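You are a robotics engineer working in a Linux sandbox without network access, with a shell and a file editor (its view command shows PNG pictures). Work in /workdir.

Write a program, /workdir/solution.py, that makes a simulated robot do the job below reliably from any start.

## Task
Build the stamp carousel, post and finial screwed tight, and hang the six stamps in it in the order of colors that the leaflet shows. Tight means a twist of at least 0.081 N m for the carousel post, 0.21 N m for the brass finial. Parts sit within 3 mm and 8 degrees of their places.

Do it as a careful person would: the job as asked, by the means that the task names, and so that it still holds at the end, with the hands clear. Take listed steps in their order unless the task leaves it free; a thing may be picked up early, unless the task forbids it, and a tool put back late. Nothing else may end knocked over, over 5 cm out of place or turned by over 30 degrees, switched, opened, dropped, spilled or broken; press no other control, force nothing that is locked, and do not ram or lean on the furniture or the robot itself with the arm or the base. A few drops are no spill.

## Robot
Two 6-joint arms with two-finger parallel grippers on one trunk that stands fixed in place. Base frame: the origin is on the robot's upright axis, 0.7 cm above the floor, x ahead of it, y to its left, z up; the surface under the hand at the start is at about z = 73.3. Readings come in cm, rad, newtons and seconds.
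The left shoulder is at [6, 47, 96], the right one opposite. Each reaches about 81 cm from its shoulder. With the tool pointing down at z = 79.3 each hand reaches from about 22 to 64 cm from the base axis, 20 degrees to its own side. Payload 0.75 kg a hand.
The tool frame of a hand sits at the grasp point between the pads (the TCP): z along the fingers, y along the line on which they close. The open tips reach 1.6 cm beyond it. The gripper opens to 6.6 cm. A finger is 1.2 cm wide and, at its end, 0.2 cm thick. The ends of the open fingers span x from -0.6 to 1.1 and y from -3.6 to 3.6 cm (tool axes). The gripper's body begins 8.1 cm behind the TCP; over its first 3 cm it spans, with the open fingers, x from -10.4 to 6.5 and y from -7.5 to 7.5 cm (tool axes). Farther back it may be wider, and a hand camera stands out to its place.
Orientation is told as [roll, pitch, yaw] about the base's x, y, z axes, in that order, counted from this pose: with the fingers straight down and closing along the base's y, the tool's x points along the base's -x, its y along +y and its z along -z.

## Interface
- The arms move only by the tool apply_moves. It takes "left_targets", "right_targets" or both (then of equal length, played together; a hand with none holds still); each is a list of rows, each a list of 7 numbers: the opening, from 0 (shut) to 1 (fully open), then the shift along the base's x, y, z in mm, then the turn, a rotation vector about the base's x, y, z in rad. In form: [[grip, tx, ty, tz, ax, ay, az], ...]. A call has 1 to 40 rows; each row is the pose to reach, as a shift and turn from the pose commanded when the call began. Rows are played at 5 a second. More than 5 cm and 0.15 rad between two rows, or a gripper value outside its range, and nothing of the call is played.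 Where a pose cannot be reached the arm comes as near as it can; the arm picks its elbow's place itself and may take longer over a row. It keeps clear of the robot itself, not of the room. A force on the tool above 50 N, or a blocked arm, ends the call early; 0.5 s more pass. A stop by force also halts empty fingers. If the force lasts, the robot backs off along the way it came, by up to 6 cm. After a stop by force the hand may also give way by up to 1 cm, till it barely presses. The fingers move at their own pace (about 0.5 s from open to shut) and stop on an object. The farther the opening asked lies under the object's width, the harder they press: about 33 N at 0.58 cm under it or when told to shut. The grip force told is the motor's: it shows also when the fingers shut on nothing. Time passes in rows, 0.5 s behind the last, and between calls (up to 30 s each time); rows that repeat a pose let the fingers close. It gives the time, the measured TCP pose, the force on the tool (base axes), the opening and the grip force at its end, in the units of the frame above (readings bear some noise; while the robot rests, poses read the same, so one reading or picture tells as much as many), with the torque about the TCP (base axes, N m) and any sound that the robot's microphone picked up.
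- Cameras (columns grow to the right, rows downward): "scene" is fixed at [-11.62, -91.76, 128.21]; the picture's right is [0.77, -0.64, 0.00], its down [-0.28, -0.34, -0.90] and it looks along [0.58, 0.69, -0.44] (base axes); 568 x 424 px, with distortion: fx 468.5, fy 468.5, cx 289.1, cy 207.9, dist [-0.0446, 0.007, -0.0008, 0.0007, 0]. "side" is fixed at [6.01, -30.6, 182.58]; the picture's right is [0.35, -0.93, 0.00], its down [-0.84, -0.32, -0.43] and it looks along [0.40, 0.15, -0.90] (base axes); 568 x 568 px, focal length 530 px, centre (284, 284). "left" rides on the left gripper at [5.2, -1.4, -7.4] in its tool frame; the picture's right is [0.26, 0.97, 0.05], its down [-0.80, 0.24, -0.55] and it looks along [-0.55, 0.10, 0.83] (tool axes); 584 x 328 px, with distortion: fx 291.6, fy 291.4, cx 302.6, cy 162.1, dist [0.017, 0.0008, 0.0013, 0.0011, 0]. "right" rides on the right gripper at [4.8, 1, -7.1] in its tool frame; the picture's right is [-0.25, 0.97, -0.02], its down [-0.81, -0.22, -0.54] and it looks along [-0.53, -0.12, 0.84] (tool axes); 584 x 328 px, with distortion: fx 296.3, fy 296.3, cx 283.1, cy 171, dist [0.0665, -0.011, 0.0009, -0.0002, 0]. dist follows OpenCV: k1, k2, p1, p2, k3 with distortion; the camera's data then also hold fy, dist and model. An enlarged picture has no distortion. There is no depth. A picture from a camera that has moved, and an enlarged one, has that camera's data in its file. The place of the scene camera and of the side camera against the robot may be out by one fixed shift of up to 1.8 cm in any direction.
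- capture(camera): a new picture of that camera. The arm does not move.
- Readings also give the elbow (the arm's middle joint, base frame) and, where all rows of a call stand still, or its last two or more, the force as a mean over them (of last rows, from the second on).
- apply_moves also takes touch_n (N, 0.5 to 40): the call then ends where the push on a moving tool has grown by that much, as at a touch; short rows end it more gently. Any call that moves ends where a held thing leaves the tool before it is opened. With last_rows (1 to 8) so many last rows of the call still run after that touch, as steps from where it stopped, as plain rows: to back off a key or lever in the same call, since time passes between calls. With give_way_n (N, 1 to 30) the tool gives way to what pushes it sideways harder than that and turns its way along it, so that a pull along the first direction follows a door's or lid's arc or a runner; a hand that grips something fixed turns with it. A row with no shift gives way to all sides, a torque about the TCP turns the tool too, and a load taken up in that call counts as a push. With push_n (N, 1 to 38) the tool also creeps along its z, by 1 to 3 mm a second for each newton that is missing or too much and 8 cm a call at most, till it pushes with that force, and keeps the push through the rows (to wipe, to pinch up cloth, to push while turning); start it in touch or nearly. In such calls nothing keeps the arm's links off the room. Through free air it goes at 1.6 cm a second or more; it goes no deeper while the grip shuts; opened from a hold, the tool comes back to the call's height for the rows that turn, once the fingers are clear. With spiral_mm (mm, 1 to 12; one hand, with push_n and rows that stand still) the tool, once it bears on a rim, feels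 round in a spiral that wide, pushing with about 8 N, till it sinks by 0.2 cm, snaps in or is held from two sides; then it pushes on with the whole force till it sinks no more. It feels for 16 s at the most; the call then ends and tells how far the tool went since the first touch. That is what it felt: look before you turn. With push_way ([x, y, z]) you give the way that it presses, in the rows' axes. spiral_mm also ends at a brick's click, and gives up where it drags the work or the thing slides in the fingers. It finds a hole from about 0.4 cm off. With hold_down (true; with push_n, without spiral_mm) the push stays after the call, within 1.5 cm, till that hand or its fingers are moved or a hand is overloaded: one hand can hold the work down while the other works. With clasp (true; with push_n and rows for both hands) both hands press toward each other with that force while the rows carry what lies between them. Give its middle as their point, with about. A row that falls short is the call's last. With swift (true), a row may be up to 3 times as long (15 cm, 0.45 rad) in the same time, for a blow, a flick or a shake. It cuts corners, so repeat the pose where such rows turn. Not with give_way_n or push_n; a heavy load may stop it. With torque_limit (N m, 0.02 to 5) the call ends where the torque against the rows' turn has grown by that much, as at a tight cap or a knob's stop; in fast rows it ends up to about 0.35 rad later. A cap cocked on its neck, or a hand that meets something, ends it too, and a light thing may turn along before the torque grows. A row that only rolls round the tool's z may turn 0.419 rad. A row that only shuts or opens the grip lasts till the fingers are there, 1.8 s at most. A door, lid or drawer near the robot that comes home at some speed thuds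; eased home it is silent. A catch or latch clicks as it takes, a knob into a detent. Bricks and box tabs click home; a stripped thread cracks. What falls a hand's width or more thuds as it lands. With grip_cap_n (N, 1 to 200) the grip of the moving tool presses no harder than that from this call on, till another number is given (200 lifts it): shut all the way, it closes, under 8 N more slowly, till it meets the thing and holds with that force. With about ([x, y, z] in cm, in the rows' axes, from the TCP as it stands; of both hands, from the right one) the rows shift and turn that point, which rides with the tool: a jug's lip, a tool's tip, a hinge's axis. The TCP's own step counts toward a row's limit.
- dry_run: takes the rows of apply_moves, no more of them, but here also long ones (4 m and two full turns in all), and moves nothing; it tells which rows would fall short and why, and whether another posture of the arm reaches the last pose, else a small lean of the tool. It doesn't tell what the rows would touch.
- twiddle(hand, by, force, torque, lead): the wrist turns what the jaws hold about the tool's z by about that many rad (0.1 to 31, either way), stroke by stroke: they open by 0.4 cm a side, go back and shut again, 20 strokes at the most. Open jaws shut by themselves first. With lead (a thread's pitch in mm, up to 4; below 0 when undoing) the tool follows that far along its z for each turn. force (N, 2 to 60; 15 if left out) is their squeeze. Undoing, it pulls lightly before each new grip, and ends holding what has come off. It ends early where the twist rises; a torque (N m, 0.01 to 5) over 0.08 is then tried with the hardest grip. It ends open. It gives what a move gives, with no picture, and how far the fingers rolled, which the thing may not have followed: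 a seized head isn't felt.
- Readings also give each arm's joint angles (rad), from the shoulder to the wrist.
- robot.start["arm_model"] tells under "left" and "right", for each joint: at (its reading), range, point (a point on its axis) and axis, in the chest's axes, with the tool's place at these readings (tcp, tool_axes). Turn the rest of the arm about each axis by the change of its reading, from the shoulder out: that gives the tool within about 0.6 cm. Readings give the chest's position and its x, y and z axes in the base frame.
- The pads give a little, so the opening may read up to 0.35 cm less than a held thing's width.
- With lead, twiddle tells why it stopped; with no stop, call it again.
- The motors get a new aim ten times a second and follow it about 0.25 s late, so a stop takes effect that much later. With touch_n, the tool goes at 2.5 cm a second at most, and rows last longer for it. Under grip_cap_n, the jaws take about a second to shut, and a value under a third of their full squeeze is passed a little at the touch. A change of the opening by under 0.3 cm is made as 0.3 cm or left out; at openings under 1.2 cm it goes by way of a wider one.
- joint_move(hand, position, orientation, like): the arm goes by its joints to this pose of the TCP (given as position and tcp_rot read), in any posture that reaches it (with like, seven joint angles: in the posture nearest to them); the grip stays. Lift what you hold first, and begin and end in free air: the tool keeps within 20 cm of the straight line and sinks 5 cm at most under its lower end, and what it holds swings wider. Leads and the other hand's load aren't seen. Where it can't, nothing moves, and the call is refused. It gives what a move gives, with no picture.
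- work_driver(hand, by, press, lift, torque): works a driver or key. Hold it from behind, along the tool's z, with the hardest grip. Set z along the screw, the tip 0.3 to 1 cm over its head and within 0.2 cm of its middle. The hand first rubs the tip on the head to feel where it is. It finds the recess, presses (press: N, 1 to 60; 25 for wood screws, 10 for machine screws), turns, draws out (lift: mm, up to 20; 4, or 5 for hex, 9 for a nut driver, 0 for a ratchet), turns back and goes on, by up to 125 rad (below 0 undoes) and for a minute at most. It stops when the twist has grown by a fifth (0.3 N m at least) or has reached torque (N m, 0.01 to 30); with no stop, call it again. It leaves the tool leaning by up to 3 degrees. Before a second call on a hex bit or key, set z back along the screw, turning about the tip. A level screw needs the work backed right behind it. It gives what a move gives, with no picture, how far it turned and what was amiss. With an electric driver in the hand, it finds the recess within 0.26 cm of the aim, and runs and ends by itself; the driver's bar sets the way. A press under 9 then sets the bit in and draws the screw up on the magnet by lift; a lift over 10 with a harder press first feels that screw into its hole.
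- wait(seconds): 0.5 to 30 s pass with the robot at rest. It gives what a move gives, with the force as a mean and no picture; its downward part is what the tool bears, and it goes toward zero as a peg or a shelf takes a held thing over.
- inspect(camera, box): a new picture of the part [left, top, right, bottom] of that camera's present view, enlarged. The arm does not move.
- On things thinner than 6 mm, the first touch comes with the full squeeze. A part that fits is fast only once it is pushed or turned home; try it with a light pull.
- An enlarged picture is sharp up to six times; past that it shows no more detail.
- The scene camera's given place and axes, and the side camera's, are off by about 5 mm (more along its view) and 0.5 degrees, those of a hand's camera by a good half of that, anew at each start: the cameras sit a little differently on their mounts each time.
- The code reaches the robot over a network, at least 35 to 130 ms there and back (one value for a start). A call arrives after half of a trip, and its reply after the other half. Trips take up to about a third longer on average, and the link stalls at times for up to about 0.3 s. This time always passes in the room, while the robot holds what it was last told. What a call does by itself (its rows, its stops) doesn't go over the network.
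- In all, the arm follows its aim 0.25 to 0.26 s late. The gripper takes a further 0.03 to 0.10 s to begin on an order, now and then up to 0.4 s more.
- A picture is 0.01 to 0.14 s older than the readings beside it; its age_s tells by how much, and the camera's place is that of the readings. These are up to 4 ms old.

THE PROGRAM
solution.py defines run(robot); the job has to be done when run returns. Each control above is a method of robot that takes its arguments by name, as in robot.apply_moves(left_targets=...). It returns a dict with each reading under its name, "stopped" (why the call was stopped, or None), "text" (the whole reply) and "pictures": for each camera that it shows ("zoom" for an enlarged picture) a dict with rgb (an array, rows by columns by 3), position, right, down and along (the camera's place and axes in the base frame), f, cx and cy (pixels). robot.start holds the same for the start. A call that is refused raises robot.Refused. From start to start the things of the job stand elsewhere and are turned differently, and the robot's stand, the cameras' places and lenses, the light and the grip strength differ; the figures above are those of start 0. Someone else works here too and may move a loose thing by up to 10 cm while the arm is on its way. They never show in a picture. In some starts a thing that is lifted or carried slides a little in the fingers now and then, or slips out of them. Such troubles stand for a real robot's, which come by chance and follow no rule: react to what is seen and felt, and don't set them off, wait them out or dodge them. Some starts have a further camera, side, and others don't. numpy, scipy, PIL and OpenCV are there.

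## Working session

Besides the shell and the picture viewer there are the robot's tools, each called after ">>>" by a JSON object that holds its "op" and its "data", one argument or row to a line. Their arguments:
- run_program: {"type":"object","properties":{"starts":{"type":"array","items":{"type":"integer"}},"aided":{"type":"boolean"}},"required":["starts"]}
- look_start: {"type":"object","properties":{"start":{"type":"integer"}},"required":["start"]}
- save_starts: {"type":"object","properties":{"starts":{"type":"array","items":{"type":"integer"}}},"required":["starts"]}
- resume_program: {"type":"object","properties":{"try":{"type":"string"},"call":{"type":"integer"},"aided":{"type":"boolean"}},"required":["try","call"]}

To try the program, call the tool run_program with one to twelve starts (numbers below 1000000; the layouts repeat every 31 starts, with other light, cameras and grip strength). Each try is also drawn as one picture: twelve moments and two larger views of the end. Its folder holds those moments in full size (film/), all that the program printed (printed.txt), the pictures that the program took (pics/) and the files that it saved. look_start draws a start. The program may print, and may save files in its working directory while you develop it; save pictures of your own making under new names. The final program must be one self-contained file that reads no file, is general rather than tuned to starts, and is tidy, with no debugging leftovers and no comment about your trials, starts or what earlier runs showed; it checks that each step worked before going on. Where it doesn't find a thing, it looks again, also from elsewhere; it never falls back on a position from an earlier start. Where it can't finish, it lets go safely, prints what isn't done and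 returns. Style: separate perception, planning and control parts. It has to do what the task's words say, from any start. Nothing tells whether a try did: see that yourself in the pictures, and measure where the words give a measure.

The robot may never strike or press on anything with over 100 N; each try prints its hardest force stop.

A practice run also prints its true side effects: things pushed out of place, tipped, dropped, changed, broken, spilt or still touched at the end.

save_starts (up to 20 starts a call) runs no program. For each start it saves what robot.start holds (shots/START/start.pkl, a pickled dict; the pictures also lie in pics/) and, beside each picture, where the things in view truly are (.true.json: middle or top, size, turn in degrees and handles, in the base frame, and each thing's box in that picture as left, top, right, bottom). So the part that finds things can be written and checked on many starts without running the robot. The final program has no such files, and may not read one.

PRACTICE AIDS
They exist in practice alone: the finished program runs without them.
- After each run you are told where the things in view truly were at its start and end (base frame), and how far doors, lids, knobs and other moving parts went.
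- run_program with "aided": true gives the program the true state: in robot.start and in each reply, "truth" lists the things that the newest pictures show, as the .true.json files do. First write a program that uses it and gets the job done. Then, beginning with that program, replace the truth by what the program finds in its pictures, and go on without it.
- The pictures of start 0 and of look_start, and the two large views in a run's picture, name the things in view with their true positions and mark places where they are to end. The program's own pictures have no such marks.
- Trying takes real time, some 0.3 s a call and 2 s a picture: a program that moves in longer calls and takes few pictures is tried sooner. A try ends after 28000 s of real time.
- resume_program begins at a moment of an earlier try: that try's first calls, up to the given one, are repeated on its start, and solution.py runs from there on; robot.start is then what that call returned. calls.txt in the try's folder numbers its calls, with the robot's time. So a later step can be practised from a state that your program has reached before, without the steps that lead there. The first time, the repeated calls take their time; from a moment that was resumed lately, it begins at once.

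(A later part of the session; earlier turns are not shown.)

```bash
cd /workdir/dev && cat src/44_transfers.py src/25_fit.py
```

```text
# ======================================================================================
# Planning: grasps, places to put things down, and the carousel's site
# ======================================================================================

Grip = collections.namedtuple("Grip", "height depth width most_tilt swing")
GRIPS = {"foot": Grip(2.8, 0.3, 0.8, 0, 0.0), "post": Grip(7.3, 0.5, 1.8, 135, 0.3),
         "disc": Grip(1.2, 0.6, 2.6, 45, 0.3), "finial": Grip(0.95, 0.65, 2.76, 135, 0.06),
         "stamp": Grip(KNOB_MIDDLE, 0.75, 2.5, 135, 0.3)}
TIPS, PAD_MIDDLE, FINGER_ROOM, HOVER = 1.6, 0.38, 1.5, 6.0

Screw = collections.namedtuple("Screw", "first_tips tips off_axis turns grip_force tight")
SCREWS = {"post": Screw(8.5, 6.5, 0.0, 4.25, 22, 0.081), "finial": Screw(0.3, 0.3, 0.12, 5.4, 15, 0.21)}


def opening_for(thing):
    return GRIPS[thing.kind].width * thing.scale + FINGER_ROOM * (0.65 if thing.kind == "foot" else 1)


def stud_grasps(foot, way):
    """Tool poses in the foot's frame, nearly upright, with one finger behind its stud and one ahead on a way."""
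    stud, yaw = GRIPS["foot"].height * foot.scale * UP, azimuth(way @ foot.pose[:3, :3])
    leans = [np.zeros(3)] + [size * heading(k * np.pi / 6) for size in (0.1, 0.2, 0.3, 0.4) for k in range(12)]
    pad = make_pose([PAD_MIDDLE, 0, TIPS - GRIPS["foot"].depth])
    return np.array([turned(make_pose(stud + 0.5 * norm(own) * UP, tool_axes(yaw + side)), own) @ inverse(pad)
                     for own in leans for side in (np.pi / 2, -np.pi / 2)])


def grasps_of(thing, shallow=False):
    """Tool poses in the thing's frame: the fingers close across its axis and are tilted against it by any angle."""
    grip, poses = GRIPS[thing.kind], []
    depth = 0.4 if shallow else grip.depth
    for tilt in np.radians(np.arange(-grip.most_tilt, grip.most_tilt + 1, 11.25)):
        height = grip.height * thing.scale + max(0, depth * np.cos(tilt) + 0.45 * abs(np.sin(tilt)) - grip.depth)
        pad = [PAD_MIDDLE, 0, TIPS - depth]
        if tilt == 0 and thing.kind in SCREWS:
            height, pad = SCREWS[thing.kind].first_tips * thing.scale, [SCREWS[thing.kind].off_axis, 0, TIPS]
        poses += yawed(make_pose(height * UP, tool_axes(0, tilt)) @ inverse(make_pose(pad)), 48 if shallow else 24)
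    return np.array(poses)


def backed(pose, distance):
    """A tool pose drawn back along the fingers."""
    return pose @ make_pose(-distance * UP)


def pointing_down(kinematics, point, roll):
    """The pose of the tool that points straight down at a point with the wrist rolled by this much."""
    posture = kinematics.solve(make_pose(point, tool_axes(0)))
    return kinematics.forward(np.r_[posture[:5], roll * kinematics.mirror])


def effort(kinematics, postures):
    """How awkward postures are; infinite where they are no good."""
    slack = kinematics.slack(postures)
    return np.where(slack > 0, 0.15 / (abs(slack) + 0.08) + 0.3 * postures[..., 3] ** 2 + 0.04 * postures[..., 5] ** 2,
                    np.inf)


def poor_view(arm, grasps):
    """The cost of grasps in which the camera sees a thing end on, so that its top hides the rest."""
    return 4 * np.maximum(0, 0.4 - np.arccos(grasps[:, 2, :3] @ unit(arm.mount[:3, 3])))


def bad_record(arm, tools):
    """The cost of tool poses like those that the present step has tried before."""
    return sum(1.5 * (norm((tools - tried)[:, :3, 3]) < 3) * (norm(rotation_vector(inverse(tried) @ tools)) < 0.5)
               for tried in arm.tried)


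class Berth:
    """A pose of a thing, and what it costs each arm to take it there or to bring it there with each grasp.

    The thing comes and goes by `shifts`. Costs are hopeful until they have been checked against the obstacles.
    """

    def __init__(self, transfer, pose, shifts, fee=0.0):
        self.transfer, self.pose = transfer, pose
        self.floor = min(transfer.thing.at(pose).skin[:, 2].min(), transfer.scene.table + 0.7)
        tools = pose @ transfer.grasps
        ways = np.array([tools, backed(tools, HOVER / 2), backed(tools, HOVER)]
                        + [make_pose(shift) @ tools for shift in shifts])
        self.postures = np.array([arm.kinematics.solve(ways) for arm in transfer.arms])
        lowest = (tools[:, 2, :3] @ hand_solid(transfer.opening).corners.T).min(axis=1) + tools[:, 2, 3]
        self.costs = np.array([effort(arm.kinematics, own).max(axis=0) + poor_view(arm, transfer.grasps)
                               + bad_record(arm, tools) for arm, own in zip(transfer.arms, self.postures)])
        self.costs += np.where(lowest > self.floor + 0.1, fee + 1.5 * (1 + tools[:, 2, 2]), np.inf)
        self.checked = np.zeros(self.costs.shape, bool)

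    def check(self, choice):
        """Adds the cost of a tight squeeze for one arm and grasp. Returns whether that had been done before."""
        if self.checked[choice]:
            return True
        transfer, (arm, grasp) = self.transfer, choice
        kinematics, gaps = transfer.arms[arm].kinematics, []
        for posture in self.postures[arm, :, grasp]:
            apart = norm(transfer.carousel - place(kinematics.forward(posture), TIPS * UP)) > 3.0
            obstacles = np.vstack([transfer.loose, transfer.carousel[apart]])
            gaps.append(Planner(kinematics, obstacles, self.floor, transfer.opening).clearance(posture))
            if gaps[-1] < 0.3:
                break
        self.costs[choice] += 2 * max(0, 1.4 - min(gaps)) ** 2 if min(gaps) >= 0.3 else np.inf
        self.checked[choice] = True
        return False


Hop = collections.namedtuple("Hop", "cost name side grasp goal final")
NO_HOP = Hop(np.inf, None, None, None, None, False)


class Transfer:
    """Plans how a thing gets to a goal: with which arm and grasp, and whether it is put down for a new grip."""

    LIFT = [5 * UP]
    REGRASP_FEE = 2.0

    def __init__(self, scene, arms, thing, grasps=None, ignored=()):
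        self.scene, self.arms, self.thing = scene, arms, thing
        self.grasps = grasps_of(thing) if grasps is None else grasps
        self.opening = round(opening_for(thing), 1)
        self.loose = scene.obstacles(thing.name, *scene.mounted, *ignored)
        self.carousel = np.vstack([np.zeros((0, 3))]
                                  + [scene.things[name].skin for name in scene.mounted if name != thing.name])

    def first_hop(self, poses, shifts):
        """The first hop of the cheapest way to one of these poses; it may be one that takes another thing aside."""
        hop = self._cheapest(poses, shifts)
        neighbours = sorted(self.scene.others(self.thing.name, "leaflet", *self.scene.mounted),
                            key=lambda other: norm(other.middle - self.thing.middle))[:3]
        for blockers in [*itertools.combinations(neighbours, 1), *itertools.combinations(neighbours, 2)]:
            if hop.cost < np.inf:
                break
            freed = Transfer(self.scene, self.arms, self.thing, ignored=[other.name for other in blockers])
            wanted = freed._cheapest(poses, shifts)
            if wanted.cost < np.inf:
                aside = Transfer(self.scene, self.arms, blockers[0])
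                hand = place(self.thing.pose @ wanted.grasp, hand_solid(self.opening).corners)
                hop = aside._direct([Berth(aside, blockers[0].pose, self.LIFT)], aside._parks(aside._rest(), hand))
        if hop.cost == np.inf:
            hop = Transfer(self.scene, self.arms, self.thing, grasps_of(self.thing, True))._cheapest(poses, shifts)
        if hop.cost == np.inf:
            raise Trouble(f"there is no way to take {self.thing} to its place")
        return hop

    def best_grasp(self, shifts):
        """The hop for taking hold of the thing where it is."""
        hop = self._direct([], [Berth(self, self.thing.pose, shifts)])
        if hop.cost == np.inf:
            raise Trouble(f"there is no way to take hold of {self.thing}")
        return hop

    def parking_pose(self):
        """Where to put down the thing that is in the hand, well away from the carousel."""
        shunned = self.scene.things["foot"].points(lathe((14, 0))[0])
        for rest in [np.eye(4)] + ([lying(self.thing)] if self.thing.kind != "disc" else []):
            hop = self._direct([], self._parks(rest, shunned))
            if hop.cost < np.inf:
                return hop.goal
        raise Trouble(f"there is no place to put {self.thing} down")

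    def _rest(self):
        return lying(self.thing) if lean(self.thing.pose) > 1 else np.eye(4)

    def _cheapest(self, poses, shifts):
        straight = (self.grasps[:, 2, 2] < -0.999) | (self.thing.kind not in SCREWS)
        goals = [Berth(self, pose, shifts, np.where(straight, 0, np.inf)) for pose in poses]
        start = Berth(self, self.thing.pose, self.LIFT)
        hop = self._direct([start], goals)
        if hop.cost > self.REGRASP_FEE + 2:
            standing = self._parks(np.eye(4))
            hop = min(hop, self._by_way_of(start, standing, goals), key=lambda own: own.cost)
            if hop.cost == np.inf and lean(self.thing.pose) > 1:
                hop = min(self._direct([start], standing), self._by_way_of(start, self._parks(self._rest()), standing),
                          key=lambda own: own.cost)
        return hop._replace(final=any(hop.goal is pose for pose in poses))

    def _parks(self, rest, shunned=np.zeros((0, 3))):
        """Berths on flat ground, well away from everything else."""
        scene, radius = self.scene, norm(self.thing.at(rest).skin[:, :2]).max()
        spots, rooms = scene.spots[scene.room > radius + 1.5], scene.room[scene.room > radius + 1.5]
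        gaps = cKDTree(np.vstack([self.loose, self.carousel, shunned])[:, :2]).query(spots[:, :2])[0] - radius
        reaches = np.min([norm((spots - arm.kinematics.shoulder)[:, :2]) for arm in self.arms], axis=0)
        fees = (0.005 * (norm(spots - self.thing.middle) + norm(spots - scene.things["foot"].middle))
                + 0.1 * np.maximum(0, 7 - gaps) + 0.1 * np.maximum(0, 6 - rooms) + 0.1 * scene.peril(spots)
                + 0.02 * np.maximum(0, abs(reaches - 42) - 8) + np.where(gaps < 2, np.inf, 0))
        parks = []
        while len(parks) < 100 and np.isfinite(fees).any():
            best = fees.argmin()
            parks += [Berth(self, shifted(pose, spots[best]), self.LIFT, fees[best]) for pose in yawed(rest, 8)]
            fees[norm(spots - spots[best]) < 7] = np.inf
        return parks

    def _hop(self, cost, choice, berth):
        return Hop(cost, self.thing.name, self.arms[choice[0]].side, self.grasps[choice[1]], berth.pose, False)

    def _direct(self, starts, goals):
        while goals:
            costs = np.array([goal.costs for goal in goals]) + sum(start.costs for start in starts)
            number, *choice = np.unravel_index(costs.argmin(), costs.shape)
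            if costs.min() == np.inf:
                break
            if all(berth.check(tuple(choice)) for berth in [*starts, goals[number]]):
                return self._hop(costs.min(), choice, goals[number])
        return NO_HOP

    def _by_way_of(self, start, parks, goals):
        while parks:
            middle, ends = np.array([park.costs for park in parks]), np.array([goal.costs for goal in goals])
            there, onward = middle + start.costs, middle + ends.min(axis=0)
            costs = there.min(axis=(1, 2)) + onward.min(axis=(1, 2)) + self.REGRASP_FEE
            best = costs.argmin()
            if costs[best] == np.inf:
                break
            first, second = (np.unravel_index(own[best].argmin(), start.costs.shape) for own in (there, onward))
            goal = min(goals, key=lambda berth, choice=second: berth.costs[choice])
            if start.check(first) and goal.check(second) and parks[best].check(first) and parks[best].check(second):
                return self._hop(costs[best], first, parks[best])
        return NO_HOP


def building_site(scene, arms):
    """Where the foot is to stand: one arm must reach it from straight above, and the stamps must get to it.

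    The foot is slid there, so the way has to be over bare table.
    """
    foot, here = scene.things["foot"], scene.things["foot"].level(0)
    radius = foot.shape.radius * foot.scale

    def nearest(point):
        return min((arm.kinematics for arm in arms), key=lambda own: norm(own.shoulder - point))

    builder = nearest(scene.things["post"].middle)
    hanger = nearest(np.mean([scene.things[name].middle for name in COLOURS], axis=0))
    bare = scene.room * (scene.spots[:, 2] < scene.table + BOARD_THICKNESS / 2)
    things, spots = cKDTree(scene.obstacles("foot")[:, :2]), cKDTree(scene.spots[:, :2])
    sites = np.vstack([here, scene.spots[bare > radius + 1.0]])
    tools = np.array([pointing_down(builder, site + (16.5 * foot.scale + HOVER + 0.5) * UP, 0.0) for site in sites])
    costs = (effort(builder, builder.solve(tools)) + 0.01 * norm(sites - here) + 0.8 * (norm(sites - here) > 0)
             + 0.02 * np.maximum(0, norm((sites - builder.shoulder)[:, :2]) - 47) ** 2
             + 0.015 * np.maximum(0, norm((sites - hanger.shoulder)[:, :2]) - 56) ** 2
             + 0.04 * np.maximum(0, radius + 8 - things.query(sites[:, :2])[0]) ** 2
             + 0.1 * np.maximum(0, radius + 5 - bare[spots.query(sites[:, :2])[1]]) ** 2)
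    for site in sites[np.argsort(costs)[:np.isfinite(costs).sum()]]:
        way = np.linspace(here, site, 20)[:, :2]
        room = np.minimum(bare[spots.query(way)[1]] + 0.5, things.query(way)[0] - 0.5)
        if room.min() >= min(radius + 0.5, room[0] - 0.3):
            return site
    raise Trouble("there is no free place for the carousel within reach")


def all_round(point):
    """Upright poses at a point, for a thing whose turn about its axis is free."""
    return [shifted(pose, point) for pose in yawed(np.eye(4), 12)]


# ======================================================================================
# Perception: fitting a shape to the edges in pictures
# ======================================================================================

def in_sight(view, points, others):
    """Which points the picture shows, clear of its border, the fingers and other things."""
    pixels = view.project(points)
    clear = ((pixels > 4) & (pixels < view.size - 5)).all(axis=1)
    to_tool = inverse(view.tool)
    hand = hand_solid(round(view.opening, 1))
    clear[clear] = ~hand.hides(place(to_tool, view.eye), place(to_tool, points[clear]), 0.12)
    for other in [*others, *view.carried]:
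        if np.any(norm(np.cross(unit(points - view.eye), other.middle - view.eye)) < other.reach + 0.5):
            clear[clear] = ~other.hides(view.eye, points[clear], 0.08)
    return clear


def edge_points(view, thing, count):
    """Points spread over the edges that a thing shows, the edges' way in the picture, and which are on its outline."""
    starts, ends, outline = thing.shape.edges_seen(thing.own(view.eye))
    starts, ends = thing.points(starts), thing.points(ends)
    spans = view.project(ends) - view.project(starts)
    way = np.r_[0, np.cumsum(np.minimum(norm(spans), 600))]
    stations = np.interp((np.arange(count) + 0.5) / count * way[-1], way, np.arange(len(way)))
    edge = stations.astype(int)
    points = starts[edge] + (stations - edge)[:, None] * (ends - starts)[edge]
    bare = ~thing.hides(view.eye, points, -0.04)
    return points[bare], unit(spans[edge[bare]]), outline[edge[bare]]


def share_in_sight(view, thing, others):
    """How much of a thing's outline a picture shows."""
    starts, ends, outline = thing.shape.edges_seen(thing.own(view.eye))
    clear = in_sight(view, thing.points((starts + ends)[outline] / 2), others)
    return np.average(clear, weights=norm(ends - starts)[outline])


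class EdgeProbes:
    """Short lines across a thing's expected edges in one picture, and the edges that they meet."""

    HALF = 22

    def __init__(self, view, thing, others, count):
        points, along, outline = edge_points(view, thing, count)
        keep = in_sight(view, points, others)
        self.share = keep.sum() / max(len(keep), 1)
        if self.share < 0.25:
            points, along, outline = edge_points(view, thing, 3 * count)
            keep = in_sight(view, points, others)
        self.view, self.points, self.along, self.outline = view, points[keep], along[keep], outline[keep]
        self.across = self.along[:, ::-1] * [1, -1]
        self.pixels = view.project(self.points)
        self.density = view.focal[0] / norm(thing.middle - view.eye)
        slopes = np.column_stack([np.sum((view.project(self.points + 0.01 * axis) - self.pixels) * self.across, axis=1)
                                  for axis in np.eye(3)]) / 0.01
        lever = self.points - thing.pose[:3, 3]
        self.jacobian = np.column_stack([slopes, np.cross(lever, slopes), np.sum(lever * slopes, axis=1)])
        self.step = self.strength = self.fine = None

    def feel(self, reach):
        """Looks for edges up to `reach` pixels to either side."""
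        self.step = max(reach / self.HALF, 0.7)
        offsets = np.arange(-self.HALF - 2, self.HALF + 3) * self.step
        lines = self.pixels[:, None] + offsets[:, None] * self.across[:, None]
        image = self.view.softened(self.step)
        sideways = max(self.step, 1.5) * self.along[:, None]
        before, middle, after = (sample(image, lines + k * sideways) for k in (-1, 0, 1))
        mean = (before + middle + after) / 3
        rise = norm(mean[:, 2:] - mean[:, :-2])
        slant = norm(after - before)[:, 2:-2] * self.step / max(self.step, 1.5)
        low, top, high = rise[:, :-2], rise[:, 1:-1], rise[:, 2:]
        contrast = np.maximum(top - 1.5 * slant, 0) * (top > low) * (top >= high)
        self.strength = (contrast ** 2 / (contrast ** 2 + 7.0 ** 2)
                         * (0.6 + 0.4 * top / np.maximum(top.max(axis=1, keepdims=True), 1e-6))).astype(np.float32)
        self.fine = (np.arange(-self.HALF, self.HALF + 1) + peak_offset(low, top, high)) * self.step


class Fit:
    """A thing's pose (and size) fitted to pictures.

    `spread` tells how far the guess may be out: three shifts and three turns in `axes`, and the size.
    `quality` is the share of the outline in sight that lies on edges, `seen` how many whole outlines are in sight.
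    `gone` tells that the newest picture should show the thing there and does not.
    """

    VIEW_ERROR = 0.05

    def __init__(self, guess, views, spread, others=(), axes=np.eye(3), count=160):
        self.thing, self.views, self.others, self.count = guess.at(guess.pose), views, others, count
        self.basis = np.eye(7)
        self.basis[:3, :3] = self.basis[3:6, 3:6] = axes[:3, :3]
        self.basis *= spread
        self.moved = np.zeros(7)
        self.quality, self.seen, self.gone = 0.0, 0.0, False

    @property
    def evidence(self):
        return self.quality * self.seen / (self.seen + 0.4)

    @property
    def convincing(self):
        return self.quality > 0.25 and self.seen > 0.02 and not self.gone

    def solve(self, shares=(1.0, 0.4, 0.12, 0.04)):
        dice = np.random.default_rng(0)
        for share in shares:
            probes = [EdgeProbes(view, self.thing, self.others, self.count) for view in self.views
                      if any(view.shows(point, -self.thing.reach / 2) for point in self.thing.skin[::25])]
            probes = [own for own in probes if len(own.points) >= 8]
            if not probes:
                self.quality = self.seen = 0.0
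                break
            self._improve(probes, share, dice)
        return self

    def _improve(self, probes, share, dice):
        blocks = []
        for k, own in enumerate(probes):
            block = np.zeros((len(own.points), 7 + 2 * len(probes)))
            block[:, :7] = own.jacobian @ self.basis
            block[:, 7 + 2 * k:9 + 2 * k] = own.across * own.density * self.VIEW_ERROR * (len(probes) > 1)
            own.feel(2.2 * share * np.percentile(norm(block[:, :7]), 80) + 0.1 * own.density)
            blocks.append(block)
        jacobian = np.vstack(blocks)
        strength, fine = np.vstack([own.strength for own in probes]), np.vstack([own.fine for own in probes])
        steps = np.concatenate([np.full(len(own.points), own.step) for own in probes])
        blur = np.concatenate([np.full(len(own.points), max(0.7 * own.step, 0.015 * own.density)) for own in probes])
        outline = np.concatenate([own.outline for own in probes])
        weights = np.where(outline, 0.25, 0.12)
        prior = np.r_[self.moved, np.zeros(2 * len(probes))]
        change = np.zeros(len(prior))
        change[:7] = self._search(jacobian[:, :7] / steps[:, None], strength * weights[:, None], share, dice)
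        for width in (3.0, 2.4, 1.9, 1.5, 1.2, 1.0):
            off = fine - (jacobian @ change)[:, None]
            pull = strength * np.exp(-0.5 * (off / (width * blur[:, None])) ** 2)
            trust = weights / (pull.sum(axis=1) + 0.15) / (width * blur) ** 2
            change += np.linalg.solve((jacobian.T * trust * pull.sum(axis=1)) @ jacobian + np.eye(len(prior)),
                                      jacobian.T @ (trust * np.sum(pull * off, axis=1)) - prior - change)
        hits = np.max(strength * (abs(off) < 2 * blur[:, None]), axis=1)
        self.quality = np.sum(hits * outline) / max(outline.sum(), 1)
        self.seen, newest = sum(own.share for own in probes), probes[-1]
        self.gone = newest.share > 0.15 and hits[-len(newest.outline):] @ newest.outline < 0.2 * newest.outline.sum()
        self.moved += change[:7]
        step = self.basis @ change[:7]
        self.thing.pose = shifted(turned(self.thing.pose, step[3:6]), step[:3])
        self.thing.scale *= 1 + step[6]

    def _search(self, jacobian, strength, share, dice):
        """The change that lays most probes on edges, by ever narrower random search."""
        best, rows = np.zeros((1, 7)), np.arange(len(strength)) * strength.shape[1]
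        for size, width in ((1.0, 2.5), (0.4, 1.6), (0.15, 1.1)):
            gain = np.minimum(cv2.GaussianBlur(strength, (13, 1), width) * 2.5 * width, strength.max(axis=1)[:, None])
            gain[:, [0, -1]] = 0
            tries = np.vstack([best, best[dice.integers(len(best), size=300)] + dice.normal(0, size * share, (300, 7))])
            columns = np.clip(tries @ jacobian.T + EdgeProbes.HALF + 0.5, 0, 2 * EdgeProbes.HALF).astype(int)
            scores = 2 * gain.ravel()[rows + columns].sum(axis=1) - 0.5 * np.sum((tries + self.moved) ** 2, axis=1)
            best = tries[np.argsort(-scores)[:6]]
        return best[0]


def refit(guess, views, spread, others, axes=np.eye(3), sinkings=()):
    """A fit near the guess; or, if that is clearly better, one from a wider search or from lower down."""
    fit = Fit(guess, views, spread, others, axes).solve()
    if fit.quality > 0.6:
        return fit
    rivals = [Fit(guess, views, 3 * np.array(spread), others, axes).solve((1.0, 0.4, 0.12, 0.04, 0.015))]
    rivals += [Fit(guess.at(shifted(guess.pose, -down * UP)), views, spread, others, axes).solve() for down in sinkings]
    rival = max(rivals, key=lambda own: own.evidence)
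    return rival if rival.quality > max(fit.quality + 0.12, 0.4) and rival.evidence > fit.evidence else fit
```

```bash
cd /workdir/dev && cat lg.sh sm.sh; cat h_log.py h2.py; ./lg.sh 033_start13 112 128 170; echo; ./lg.sh 033_start16 112 124 170
```

```text
#!/bin/bash
# lg.sh run_start from to [width]
awk -v a=${2:-0} -v b=${3:-99999} '/^\[/{n=substr($1,2)+0} n>=a&&n<=b' /workdir/runs/$1/log.txt | sed 's/  */ /g; s/\[ /[/g' | cut -c1-${4:-220}
#!/bin/bash
# sm.sh runprefix [pattern]
for d in $(ls -dv /workdir/runs/$1*); do echo "== $(basename $d)"; grep -h "${2:-TROUBLE\|END\|Error\|reply}" $d/log.txt | sed 's/  */ /g; s/\[ /[/g' | cut -c1-${3:-170}; done

# ---- development harness
import pickle,time,sys,os,traceback
cv2.setNumThreads(1)
np.set_printoptions(precision=2,suppress=True,linewidth=200)
_LOG=None;TRUTH={};VIEWS=[];CALLS=[];NCALL=[0]
def log(*a):
    global _LOG
    if _LOG is None: _LOG=open('log.txt','w')
    print('[%d]'%NCALL[0],*a,file=_LOG,flush=True)
_call=Link.call
_std=('_position','_tcp_rot','_ft_force','_mean force','_moment','_gripper_width','_finger_force','_joint angles','_elbow')
def _logged(self,name,**k):
    NCALL[0]+=1
    r=_call(self,name,**k)
    CALLS.append((NCALL[0],name,k,{a:b for a,b in r.items() if a not in('pictures','text')}))
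    TRUTH.update({t['name']:t for t in r.get('truth',[])})
    x={a:b for a,b in r.items() if b is not None and not a.endswith(_std) and a not in('text','clock','truth','pictures','taken','chest position','chest axes','stops so far') and 'allow a turn' not in a and 'stopped in' not in a and name!='inspect'}
    if x: log('   reply',name,{a:b for a,b in k.items() if 'targets' not in a},x)
    return r
Link.call=_logged
_view0=Arm._view
def _v(self,p):
    v=_view0(self,p);v.number=NCALL[0];v.side=self.side;VIEWS.append(v);return v
Arm._view=_v
def state(a): return '%s p%s lean%s F%s M%s w%.2f g%.0f'%(a.side,a.pose[:3,3],np.degrees(a.pose[:2,2]),a.read('ft_force'),a.read('moment'),a.opening,a.read('finger_force'))
NAMES={'carousel foot':'foot','carousel post':'post','stamp holder disc':'disc','brass finial':'finial',**{c+' office stamp':c for c in COLOURS}}
LONG={v:k for k,v in NAMES.items()}
def tr(n): t=TRUTH.get(LONG[n]);return t and 'TRUE %s %s yaw %s tilt %s z %s'%(n,t['centre'],t['yaw'],t['tilt'],t['foot_top_z'])
def show(t): return '%s p%s lean%s yaw%.0f s%.3f'%(t.name,t.pose[:3,3],np.degrees(t.pose[:2,2]),np.degrees(azimuth(t.pose[:3,0])),t.scale)
def _mod(): sys.modules.setdefault(__name__,type(sys)(__name__)).__dict__.update(globals())
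def dump(o,f): _mod();pickle.dump(o,open(f,'wb'))
def undump(f): _mod();return pickle.load(open(f,'rb'))
Link.__getstate__=lambda s:{'robot':None}
Thing.__getstate__=lambda s:(s.name,s.scale,s.pose)
Thing.__setstate__=lambda s,x:s.__init__(*x)

def truthgap(t):
    x=TRUTH.get(LONG.get(t.name))
    return x and 'vsT %s Tyaw %d tilt %d'%(((t.middle-x['centre'])*10).round().astype(int),x['yaw'],x['tilt'])
def brief(*ns): return ' '.join('%s%s/%d/%d'%(n[:3],TRUTH[LONG[n]]['centre'],TRUTH[LONG[n]]['yaw'],TRUTH[LONG[n]]['tilt']) for n in ns if LONG[n] in TRUTH)
def hook(cls,name,after=None,before=None):
    f=getattr(cls,name)
    def g(*a,**k):
        b=before and before(*a,**k);r=f(*a,**k)
        if after: after(r,b,*a,**k)
        return r
    g.__name__=name;setattr(cls,name,g)
def _fit(r,b,f,*a):
    if f.count>100:
        log('   fit q%.2f s%.1f'%(f.quality,f.seen),show(f.thing),'d',((f.thing.middle-b)*10).round(1),truthgap(f.thing));f.views[-1].__dict__.setdefault('fits',[]).append(f.thing.at(f.thing.pose.copy()))
hook(Fit,'solve',_fit,lambda f,*a:f.thing.middle)
hook(Calibration,'solve',lambda r,b,c:log('cal %.2f'%c.misfit,c.point,*[np.r_[np.degrees(e.values[:6]),e.values[6:9]*10].round(1) for e in c.errors]))
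hook(Scene,'survey',lambda r,b,s,*a,**k:log('SURVEY missing',r,'table %.1f s %s'%(s.table,s.scale),*['\n      %s %s'%(show(t),truthgap(t)) for t in s.things.values()]))
hook(Search,'accept',lambda r,b,s,fits,*a:log('   accept',len(r),fits and fits[0].thing.kind,np.array(sorted([f.evidence for f in fits])[::-1][:9])))
hook(Transfer,'first_hop',lambda h,b,*a:log('HOP',h.name,h.side,'tilt %d cost %.1f'%(180-np.degrees(lean(h.grasp)),h.cost),h.goal[:3,3],h.final))
hook(Hand,'go',lambda r,b,h,q:log('   go',h.arm.side,q,((h.arm.pose-h.arm.kinematics.forward(q))[:3,3]*10).round(1)))
hook(Hand,'move',lambda r,b,h,P,*a,**k:log('   move err',((h.arm.pose-P)[:3,3]*10).round(1),state(h.arm)))
hook(Hand,'look',lambda r,b,h,*a:h.load and log('   in hand',h.load.level(GRIPS[h.load.kind].height),np.degrees(h.load.pose[:3,2]).round(1),'w',h.arm.opening))
hook(Hand,'shut_on',lambda r,b,h,t,*a:log('   shut %.2f'%(h.arm.opening-GRIPS[t.kind].width*t.scale),state(h.arm)))
hook(Arm,'settle',lambda r,b,a,P,*x,**k:log('   settle',r,NCALL[0]-b,((a.pose-P)[:3,3]*10).round(1)),lambda *a,**k:NCALL[0])
hook(Arm,'bear',lambda r,b,a,F:log('   bear',F,'moved',((a.pose[:3,3]-b)*10).round(1),state(a)),lambda a,F:a.pose[:3,3])
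TW=[]
hook(Arm,'twist',lambda r,b,a,n=1:(not TW or TW[-1][0]!=NCALL[0]) and TW.append((NCALL[0],'%d%s'%(r*100,'*'*(n>1)))))
def _tw(r,b,s,*a,**k): log('   turn',r,'moved',((s.arm.pose[:3,3]-b)*10).round(1),' '.join(x[1] for x in TW),s.arm.read('ft_force'),brief('foot',s.name));TW.clear()
for _n in('_turn','_tighten'): hook(Screwing,_n,_tw,lambda s,*a,**k:s.arm.pose[:3,3])
hook(Screwing,'_look_at_both',lambda r,b,s,*a:log('   MOUTH',((s.hand.held.level(0)-s.scene.stud_top(s.name))*10).round(1),brief('foot',s.name)))
def _sits(r,b,s,name,number):
    t=s.things[name];p=t.at(s.seat_for(t,number));S=s.seat(number);log('   SITS',r,((t.level(4.3)-p.level(4.3))@S[:3,:3]*10).round(1),np.degrees(rotation_vector(t.pose@inverse(p.pose))).round(1),trueseat(name,s.scale))
def trueseat(n,sc):
    if LONG[n] not in TRUTH: return ''
    d,t=TRUTH[LONG['disc']],TRUTH[LONG[n]];v=np.array(t['centre'])-d['centre'];a=np.degrees(azimuth(v));da=wrap(a-d['yaw'],60)
    return 'TRUE tan %.1f rad %.1f dz %.1f yaw %.0f tilt %d'%(-np.radians(da)*52,(norm(v[:2])-5.2*sc)*10,v[2],wrap(t['yaw']-(a-da)-90,180),t['tilt'])
hook(Scene,'sits_well',_sits)
def _ti(self,*a): Exception.__init__(self,*a);log('TROUBLE',*a)
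Trouble.__init__=_ti
def _ck(job,step,*a):
    job.arms[0].link.call('wait',seconds=.5);log('STEP',job.steps[0][0],'cpu %d'%time.process_time());dump((job,TRUTH),'ck_%d.pkl'%NCALL[0])
hook(Job,'insist',None,_ck)
def run(robot):
    try:
        f=open('/workdir/dev/resume.txt').read().strip()
        if f:
            job,T=undump('/workdir/runs/'+f);TRUTH.update(T);l=job.arms[0].link;l.robot=robot;l.readings=robot.start;NCALL[0]=int(f[:-4].split('_')[-1])
        else: job=Job(robot)
        r=job.run();log('END',r);print('left:',r)
    except Exception: log(traceback.format_exc());print('ERR')
    dump(VIEWS,'views.pkl');dump(({a:b for a,b in robot.start.items() if a!='pictures'},CALLS),'calls.pkl')
[113] go right [0.76 0.75 1.15 -0.09 0.95 -0.94] [-0.6 0.4 1.5]
[115] fit q0.77 s0.4 foot p[51.46 -6.74 75.26] lean[0. 0.] yaw-0 s0.949 d [0.5 -2. 1.1] vsT [-3 -3 3] Tyaw 20 tilt 0
[116] move err [0.8 -0.3 1.1] right p[50.36 -7.03 82.32] lean[14.83 8.33] F[-15. -13.1 3.1] M[-0.22 0.3 -0.03] w1.75 g0
[117] move err [0.7 -0.5 1.2] right p[51.13 -6.61 79.47] lean[14.78 8.38] F[-15.6 -12.9 3.5] M[-0.23 0.26 0. ] w1.75 g0
[119] fit q0.73 s0.8 foot p[51.45 -6.71 75.2 ] lean[0. 0.] yaw-1 s0.949 d [-0.1 0.3 -0.6] vsT [-4 -3 3] Tyaw 20 tilt 0
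[122] settle True 3 [0.1 0.6 0.4]
[123] move err [0.8 1.1 3.1] right p[51.14 -6.35 79.19] lean[14.63 8.56] F[-9. -8.4 6.2] M[-0.24 0.29 -0.02] w1.75 g0
[124] move err [1.5 1.9 2.5] right p[51.28 -6.16 79.5 ] lean[14.96 8.85] F[14.5 12.1 -2.4] M[-0.24 0.22 0.04] w1.75 g0
[125] TROUBLE the fingers missed the foot

[112] STEP screw the post tight cpu 19
[114] go right [0.77 0.59 1.46 -0.06 0.9 -0.38] [-0.9 -0.5 1.8]
[116] fit q0.82 s0.5 foot p[45.28 -11.16 74.08] lean[0. 0.] yaw0 s0.975 d [-0.3 0.5 0. ] vsT [-1 -2 3] Tyaw -33 tilt 0
[117] move err [-1.1 1.2 -0. ] right p[44.57 -11.12 81.18] lean[9.84 5.63] F[-10. -9.7 3.7] M[-0.22 0.33 -0.12] w1.72 g0
[118] move err [-1. -0.4 1.1] right p[45.09 -10.98 78.35] lean[9.79 5.68] F[-11.8 -10.1 4.5] M[-0.21 0.29 -0.07] w1.72 g0
[120] fit q0.46 s0.9 foot p[45.27 -11.16 74.07] lean[0. 0.] yaw0 s0.975 d [-0. -0. -0.1] vsT [74 27 3] Tyaw -32 tilt 0
[120] fit q0.46 s0.9 foot p[45.27 -11.15 74.07] lean[0. 0.] yaw0 s0.975 d [-0.1 0. -0.1] vsT [74 27 3] Tyaw -32 tilt 0
[120] TROUBLE the foot is not where it was seen
[123] move err [0.4 -0.7 -1.3] right p[44.63 -11.35 81.16] lean[9.86 5.77] F[13. 11.1 -6.9] M[0.23 -0.34 0.05] w1.72 g0
[124] move err [-0.8 -0.4 -0.8] right p[44.04 -11.69 84.02] lean[9.83 5.96] F[11.7 10.7 -5.3] M[0.21 -0.34 0.03] w1.72 g0
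```

```bash
cd /workdir/dev && cat src/50_arm.py; sed -n 1,110p src/15_shapes.py
```

```text
# ======================================================================================
# Control: one arm
# ======================================================================================

class Link:
    """The line to the robot; keeps the newest readings."""

    def __init__(self, robot):
        self.robot = robot
        self.readings = robot.start

    def call(self, name, **arguments):
        try:
            reply = getattr(self.robot, name)(**arguments)
        except self.robot.Refused as refusal:
            raise Trouble(f"{name} was refused: {refusal}") from refusal
        if "clock" in reply:
            self.readings = reply
        return reply


class Arm:
    """Moves one arm in true coordinates, allowing for the sag and the friction of its joints.

    `aim` is what the motors were last told; `lead` is how far each joint's aim is into its band of friction.
    """

    SAG = np.array([0, 18.5, 9, 45, 20, 0]) / 1000          # rad for each unit of gravity's torque
    BAND = np.array([2.8, 6.5, 3, 2, 3, 3.2]) / 1000        # rad by which a moving joint trails
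    LOADED_BAND = np.array([0, 9.5, 6, 9, 6, 0]) / 1000     # more of that for each unit of torque
    SOFTNESS = np.array([6, 7.1, 4, 18, 9, 50]) / 1000      # rad by which a joint gives way to 1 N m
    MAX_ROWS = 40

    def __init__(self, link, side):
        start = link.readings
        self.link, self.side = link, side
        self.kinematics = Kinematics(start["arm_model"][side], np.round(start["chest position"], 1))
        self.errors = ArmErrors(self.kinematics)
        at = np.array(start["arm_model"][side]["at"])[Kinematics.JOINTS]
        self.mount = inverse(self.kinematics.forward(at)) @ stated_pose(start["pictures"][side])
        self.grip = 1.0
        self.lead = np.zeros(6)
        self.aim = self.posture + self._give(self.posture)[0]
        self.free_moves = 0
        self.tried = []

    def read(self, name):
        return np.array(self.link.readings[f"{self.side}_{name}"])

    @property
    def motors(self):
        return self.read("joint angles")[Kinematics.JOINTS]

    @property
    def opening(self):
        return float(self.read("gripper_width"))

    @property
    def pose_as_read(self):
        axes = Rotation.from_euler("xyz", self.read("tcp_rot")).as_matrix() @ tool_axes(0.0)
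        return make_pose(self.read("position"), axes)

    @property
    def pose(self):
        true, read = self.kinematics.forward(np.array([self.motors + self.errors.joints, self.motors]))
        return true @ inverse(read) @ self.pose_as_read

    @property
    def posture(self):
        return self.kinematics.solve(self.pose)

    @property
    def target(self):
        """The posture that the arm would now have if it touched nothing."""
        posture = self.aim + self.errors.joints - self.lead
        return posture - self._give(posture)[0]

    def _give(self, posture):
        """Each joint's sag and its band of friction in a posture."""
        postures = posture + 1e-5 * np.eye(7, 6)
        (elbow, wrist), tool = self.kinematics.elbow_and_wrist(postures), self.kinematics.forward(postures)
        energy = (0.3 * elbow[:, 2] + 0.7 * wrist[:, 2]) / 30 + 0.15 * tool[:, 2, 2] - 0.015 * tool[:, 2, 0]
        torque = (energy[:6] - energy[6]) / 1e-5
        return self.SAG * torque, self.BAND + self.LOADED_BAND * abs(torque)

    def _strain(self):
        """How far each joint's aim is ahead of the middle of its band, going by the motors' torques."""
        jacobian = self.kinematics.jacobian(self.posture, -UP * self.kinematics.hand)
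        torques = np.r_[self.read("ft_force") / 100, self.read("moment")] @ jacobian
        return 0.3 * self._give(self.posture)[1] * np.eye(6)[1] - self.SOFTNESS * torques

    def pause(self):
        self.link.call("wait", seconds=0.5)

    def look(self):
        """A picture, taken once the arm has come to rest."""
        self.pause()
        return self._view(self.link.call("capture", camera=self.side)["pictures"][self.side])

    def _view(self, picture):
        return View(picture, self.errors, self.motors, self.mount, self.opening)

    def _send(self, aims, **options):
        """Plays joint aims as rows. Returns why the robot ended them early, or None."""
        for first in range(0, len(aims), self.MAX_ROWS):
            chunk = aims[first:first + self.MAX_ROWS]
            start = self.kinematics.forward(self.aim)
            rows = [[self.grip, *(goal - start)[:3, 3] * 10, *rotation_vector(goal @ inverse(start))]
                    for goal in self.kinematics.forward(chunk)]
            reply = self.link.call("apply_moves", **{f"{self.side}_targets": np.array(rows).tolist()}, **options)
            reason = reply["stopped"] or next((key for key in reply if "out of reach" in key), None)
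            if reason:
                sag, band = self._give(self.posture)
                self.aim = self.posture - self.errors.joints + sag + self._strain()
                self.lead, self.free_moves = np.clip(self._strain(), -band, band), 0
                return reason
            for aim in chunk:
                band = self._give(aim)[1]
                self.aim, self.lead = aim, np.clip(self.lead + aim - self.aim, -band, band)
        return None

    def play(self, postures, **options):
        """Runs through postures, a row for each. Returns why the robot ended early, or None."""
        before, lead, aims = self.target, self.lead, [self.aim]
        for posture in postures:
            sag, band = self._give(posture)
            lead = lead + np.clip(abs(posture - before) / 0.002, 0, 1) * (band * np.sign(posture - before) - lead)
            aim, before = posture + sag + lead - self.errors.joints, posture
            a, b = self.kinematics.forward([aims[-1], aim])
            count = int(max(norm((b - a)[:3, 3]) / 4.7, norm(rotation_vector(inverse(a) @ b)) / 0.14)) + 1
            aims += list(np.linspace(aims[-1], aim, count + 1)[1:])
        return self._send(aims[1:], **options)

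    def sweep(self, postures, pace=1.0, touching=False, **options):
        """Runs through a dense chain of postures, easing in and out. Returns why it ended early, or None."""
        chain = np.vstack([self.target, postures])
        poses = self.kinematics.forward(chain)
        turns = norm(rotation_vector(poses[1:, :3, :3] @ np.swapaxes(poses[:-1, :3, :3], 1, 2)))
        steps = np.max([norm(np.diff(poses[:, :3, 3], axis=0)) / 3.0, turns / 0.115,
                        abs(np.diff(chain, axis=0)).max(axis=1) / 0.18], axis=0) / pace
        way = np.r_[0, np.cumsum(steps + 1e-9)]
        count = int(np.ceil(way[-1])) + 2
        speeds = np.minimum(1, np.minimum(np.arange(count) + 1, np.arange(count, 0, -1)) / 3)
        stations = way[-1] * np.cumsum(speeds) / speeds.sum()
        reason = self.play(np.column_stack([np.interp(stations, way, joint) for joint in chain.T]), **options)
        if not reason and not touching:
            self.free_moves += 1
            self.aim = self.aim + (self.posture - self.target) / min(self.free_moves, 8)
        return reason

    def glide(self, goal, pace=0.5, **options):
        """Moves the tool straight to a pose. Returns why it ended early, or None."""
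        poses = between(self.kinematics.forward(self.target), goal, np.linspace(0, 1, 13)[1:])
        return self.sweep(self.kinematics.solve(poses), pace, **options)

    def settle(self, goal, point=np.zeros(3), level=0.11, height=0.25, angle=0.017):
        """Corrects, with as few joints as will do, until a point of the tool frame is this near to its goal."""
        limits = np.array([level, level, height, angle, angle, 2 * angle])
        for _ in range(8):
            pose, posture = self.pose, self.posture
            error = np.r_[place(goal, point) - place(pose, point), rotation_vector(goal @ inverse(pose))] / limits
            if max(norm(error[:2]), abs(error[2]), norm(error[3:5]), abs(error[5])) < 1:
                return True
            for joints in ([0, 0, 0, 1, 1, 1], [1, 0, 1, 1, 1, 1], [1] * 6):
                jacobian = self.kinematics.jacobian(posture, point) / limits[:, None] * joints
                step = np.linalg.solve(jacobian.T @ jacobian + 100 * np.eye(6), jacobian.T @ error)
                if norm(error - jacobian @ step) < 0.85:
                    break
            slack = self._give(posture)[1] * np.sign(step) - self.lead
            step = 0.85 * step + 0.85 * slack * np.clip(abs(step) / 0.004, 0, 1)
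            if self._send(np.linspace(self.aim, self.aim + step, 4 + int(abs(step).sum() / 0.1))[1:]):
                break
        return False

    def roll(self, angle, step=0.4, **options):
        """Turns the tool about its own axis alone. Returns why it ended early, or None."""
        goal = self.aim + np.eye(6)[5] * angle * self.kinematics.mirror
        return self._send(np.linspace(self.aim, goal, 2 + int(abs(angle) / step))[1:], **options)

    def bear(self, force):
        """Leans straight down on what the tool touches, with about this many newtons; 0 eases off."""
        band = self._give(self.posture)[1]
        wanted = -force * self.SOFTNESS * self.kinematics.jacobian(self.posture, np.zeros(3))[2] / 100
        wanted[1] += np.sign(force) * band[1]
        self.lead[1:3] = np.clip(self._strain(), -band, band)[1:3]
        return self._send(np.linspace(self.aim, self.aim + (wanted - self._strain()) * [0, 1, 1, 0, 0, 0], 5)[1:])

    def twist(self, count=1):
        """The mean of some readings of the torque against a clockwise roll."""
        moments = [self.read("moment")]
        for _ in range(count - 1):
            self.pause()
            moments.append(self.read("moment"))
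        return -np.mean(moments, axis=0) @ self.pose_as_read[:3, 2]

    def set_grip(self, opening, **options):
        """Asks for an opening in cm; the arm stands still."""
        self.grip = float(np.clip(opening / FULL_OPENING, 0, 1))
        return self._send([self.aim] * 3, **options)


# ======================================================================================
# Geometry: the shapes of the parts and of the hand
# ======================================================================================

class Solid:
    """A union of convex pieces, each given by its corners."""

    def __init__(self, pieces):
        planes = [np.unique(ConvexHull(piece).equations.round(4), axis=0) for piece in pieces]
        self.corners = np.vstack(pieces)
        self.planes = np.vstack(planes)
        self.firsts = np.cumsum([0] + [len(own) for own in planes[:-1]])

    def _heights(self, points):
        return points @ self.planes[:, :3].T + self.planes[:, 3]

    def distance(self, points):
        """A lower bound of each point's distance from the solid; negative inside."""
        return np.maximum.reduceat(self._heights(points), self.firsts, axis=-1).min(axis=-1)

    def hides(self, eye, points, margin):
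        """Whether the solid, grown by the margin, lies between the eye and each point."""
        here, there = self._heights(points) - margin, self._heights(eye) - margin
        crossing = here / np.where(here == there, 1.0, here - there)
        enters = np.where(here > 0, np.where(there < 0, crossing, 2.0), 0.0)
        leaves = np.where((here <= 0) & (there > 0), crossing, 1.0)
        return (np.maximum.reduceat(enters, self.firsts, axis=-1)
                < np.minimum.reduceat(leaves, self.firsts, axis=-1)).any(axis=-1)


def box(xs, ys, zs):
    return np.array(list(itertools.product(xs, ys, zs)), float)


@functools.lru_cache(maxsize=None)
def hand_solid(opening):
    """The gripper in its tool frame."""
    sections = [(1.62, -0.15, 0.9, 0.0, 0.2), (-3.1, -2.2, 2.05, 0.5, 2.6),
                (-4.5, -2.85, 2.95, 0.65, 2.85), (-7.2, -2.1, 2.1, 0.8, 2.85)]
    fingers = [np.vstack([box((x0, x1), side * (opening / 2 + np.array([y0, y1])), [z])
                          for z, x0, x1, y0, y1 in run])
               for side in (-1, 1) for run in (sections[:2], sections[1:])]
    return Solid(fingers + [box((-1.9, 1.9), (-7.6, 7.6), (-9.7, -7.2)), box((-4, 2.5), (-3, 3), (-22, -8.4)),
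                            box((-10.8, -4), (-2.5, 2.5), (-13.8, -9.4))])


HAND_CAMERA = Solid([box((2, 6.7), (-2.6, 2.6), (-9.4, -6.8))])


def circle(count):
    angles = np.arange(count) * 2 * np.pi / count
    return np.column_stack([np.cos(angles), np.sin(angles)])


def loft(outline, profile):
    """Rings of points: an outline, scaled and raised by each (factor, height) of the profile."""
    return np.array([[(factor * x, factor * y, z) for x, y in outline] for factor, z in profile])


def lathe(*profile):
    return loft(circle(72 if max(radius for radius, _ in profile) > 3 else 36), profile)


def slab(length, width, low, high):
    return loft(np.array([(1, 1), (-1, 1), (-1, -1), (1, -1)]) * [length / 2, width / 2], [(1, low), (1, high)])


class Shape:
    """A part at its usual size, about its z axis with its underside at z = 0. `faint` pieces show few edges."""

    def __init__(self, *plain, faint=()):
        lofts, edges = [*plain, *faint], []
        for rings in lofts:
            onward = np.roll(rings, -1, axis=1)
            walls = unit(np.cross((onward - rings)[:-1], np.diff(rings, axis=0)))
            cap = np.tile(UP, (1, rings.shape[1], 1))
            faces = np.vstack([-cap, walls, cap])
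            edges += [np.stack([rings, onward, faces[:-1], faces[1:]], axis=2),
                      np.stack([rings[:-1], rings[1:], np.roll(walls, 1, axis=1), walls], axis=2)]
        self.starts, self.ends, *self.faces = np.vstack([own.reshape(-1, 4, 3) for own in edges]).swapaxes(0, 1)
        self.plain = np.arange(len(self.starts)) < sum(own[..., 0, 0].size for own in edges[:2 * len(plain)])
        self.sharp = np.sum(self.faces[0] * self.faces[1], axis=1) < 0.5
        coarse = [rings[:, ::3 if rings.shape[1] > 4 else 1] for rings in lofts if len(rings) > 1]
        self.solid = Solid([rings.reshape(-1, 3) for rings in coarse])
        self.height = self.starts[:, 2].max()
        self.radius = norm(self.starts[:, :2]).max()
        dense = np.vstack([self.starts + share * (self.ends - self.starts) for share in np.linspace(0, 1, 16)])
        self.skin = dense[np.unique(np.round(dense / 0.7), axis=0, return_index=True)[1]]

    def edges_seen(self, eye):
        """The starts and ends of the edges that face the eye, and which of them are on the outline."""
        one, other = (np.sum((eye - self.starts) * faces, axis=1) > 0 for faces in self.faces)
        seen = (one != other) | (one & self.sharp)
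        return self.starts[seen], self.ends[seen], ((one != other) & self.plain)[seen]


BOARD_THICKNESS = 0.6
SEAT_RADIUS, DISC_RADIUS, PLATE_TOP, HUB_TOP = 5.2, 6.8, 0.4, 1.6
BOSS_TOP, POST_SHOULDER, KNOB_UNDERSIDE, KNOB_MIDDLE = 2.3, 10.5, 4.3, 5.4


def disc_outline():
    half = [(SEAT_RADIUS + 0.76 * np.cos(a), 0.76 * np.sin(a)) for a in np.radians([167, 141, 115, 89, 52])]
    half += [(6.2, 0.6)] + [DISC_RADIUS * heading(a)[:2] for a in np.radians([8, 14, 20, 27])]
    sector = np.vstack([np.array(half[::-1]) * [1, -1], half])
    return np.vstack([sector @ rotation(UP * k * np.pi / 3)[:2, :2].T for k in range(6)])


KNOB = lathe((1.1, KNOB_UNDERSIDE), (1.25, 4.6), (1.25, 5.75), (0.97, 6.4), (0.48, 6.7))
SHAPES = {
```

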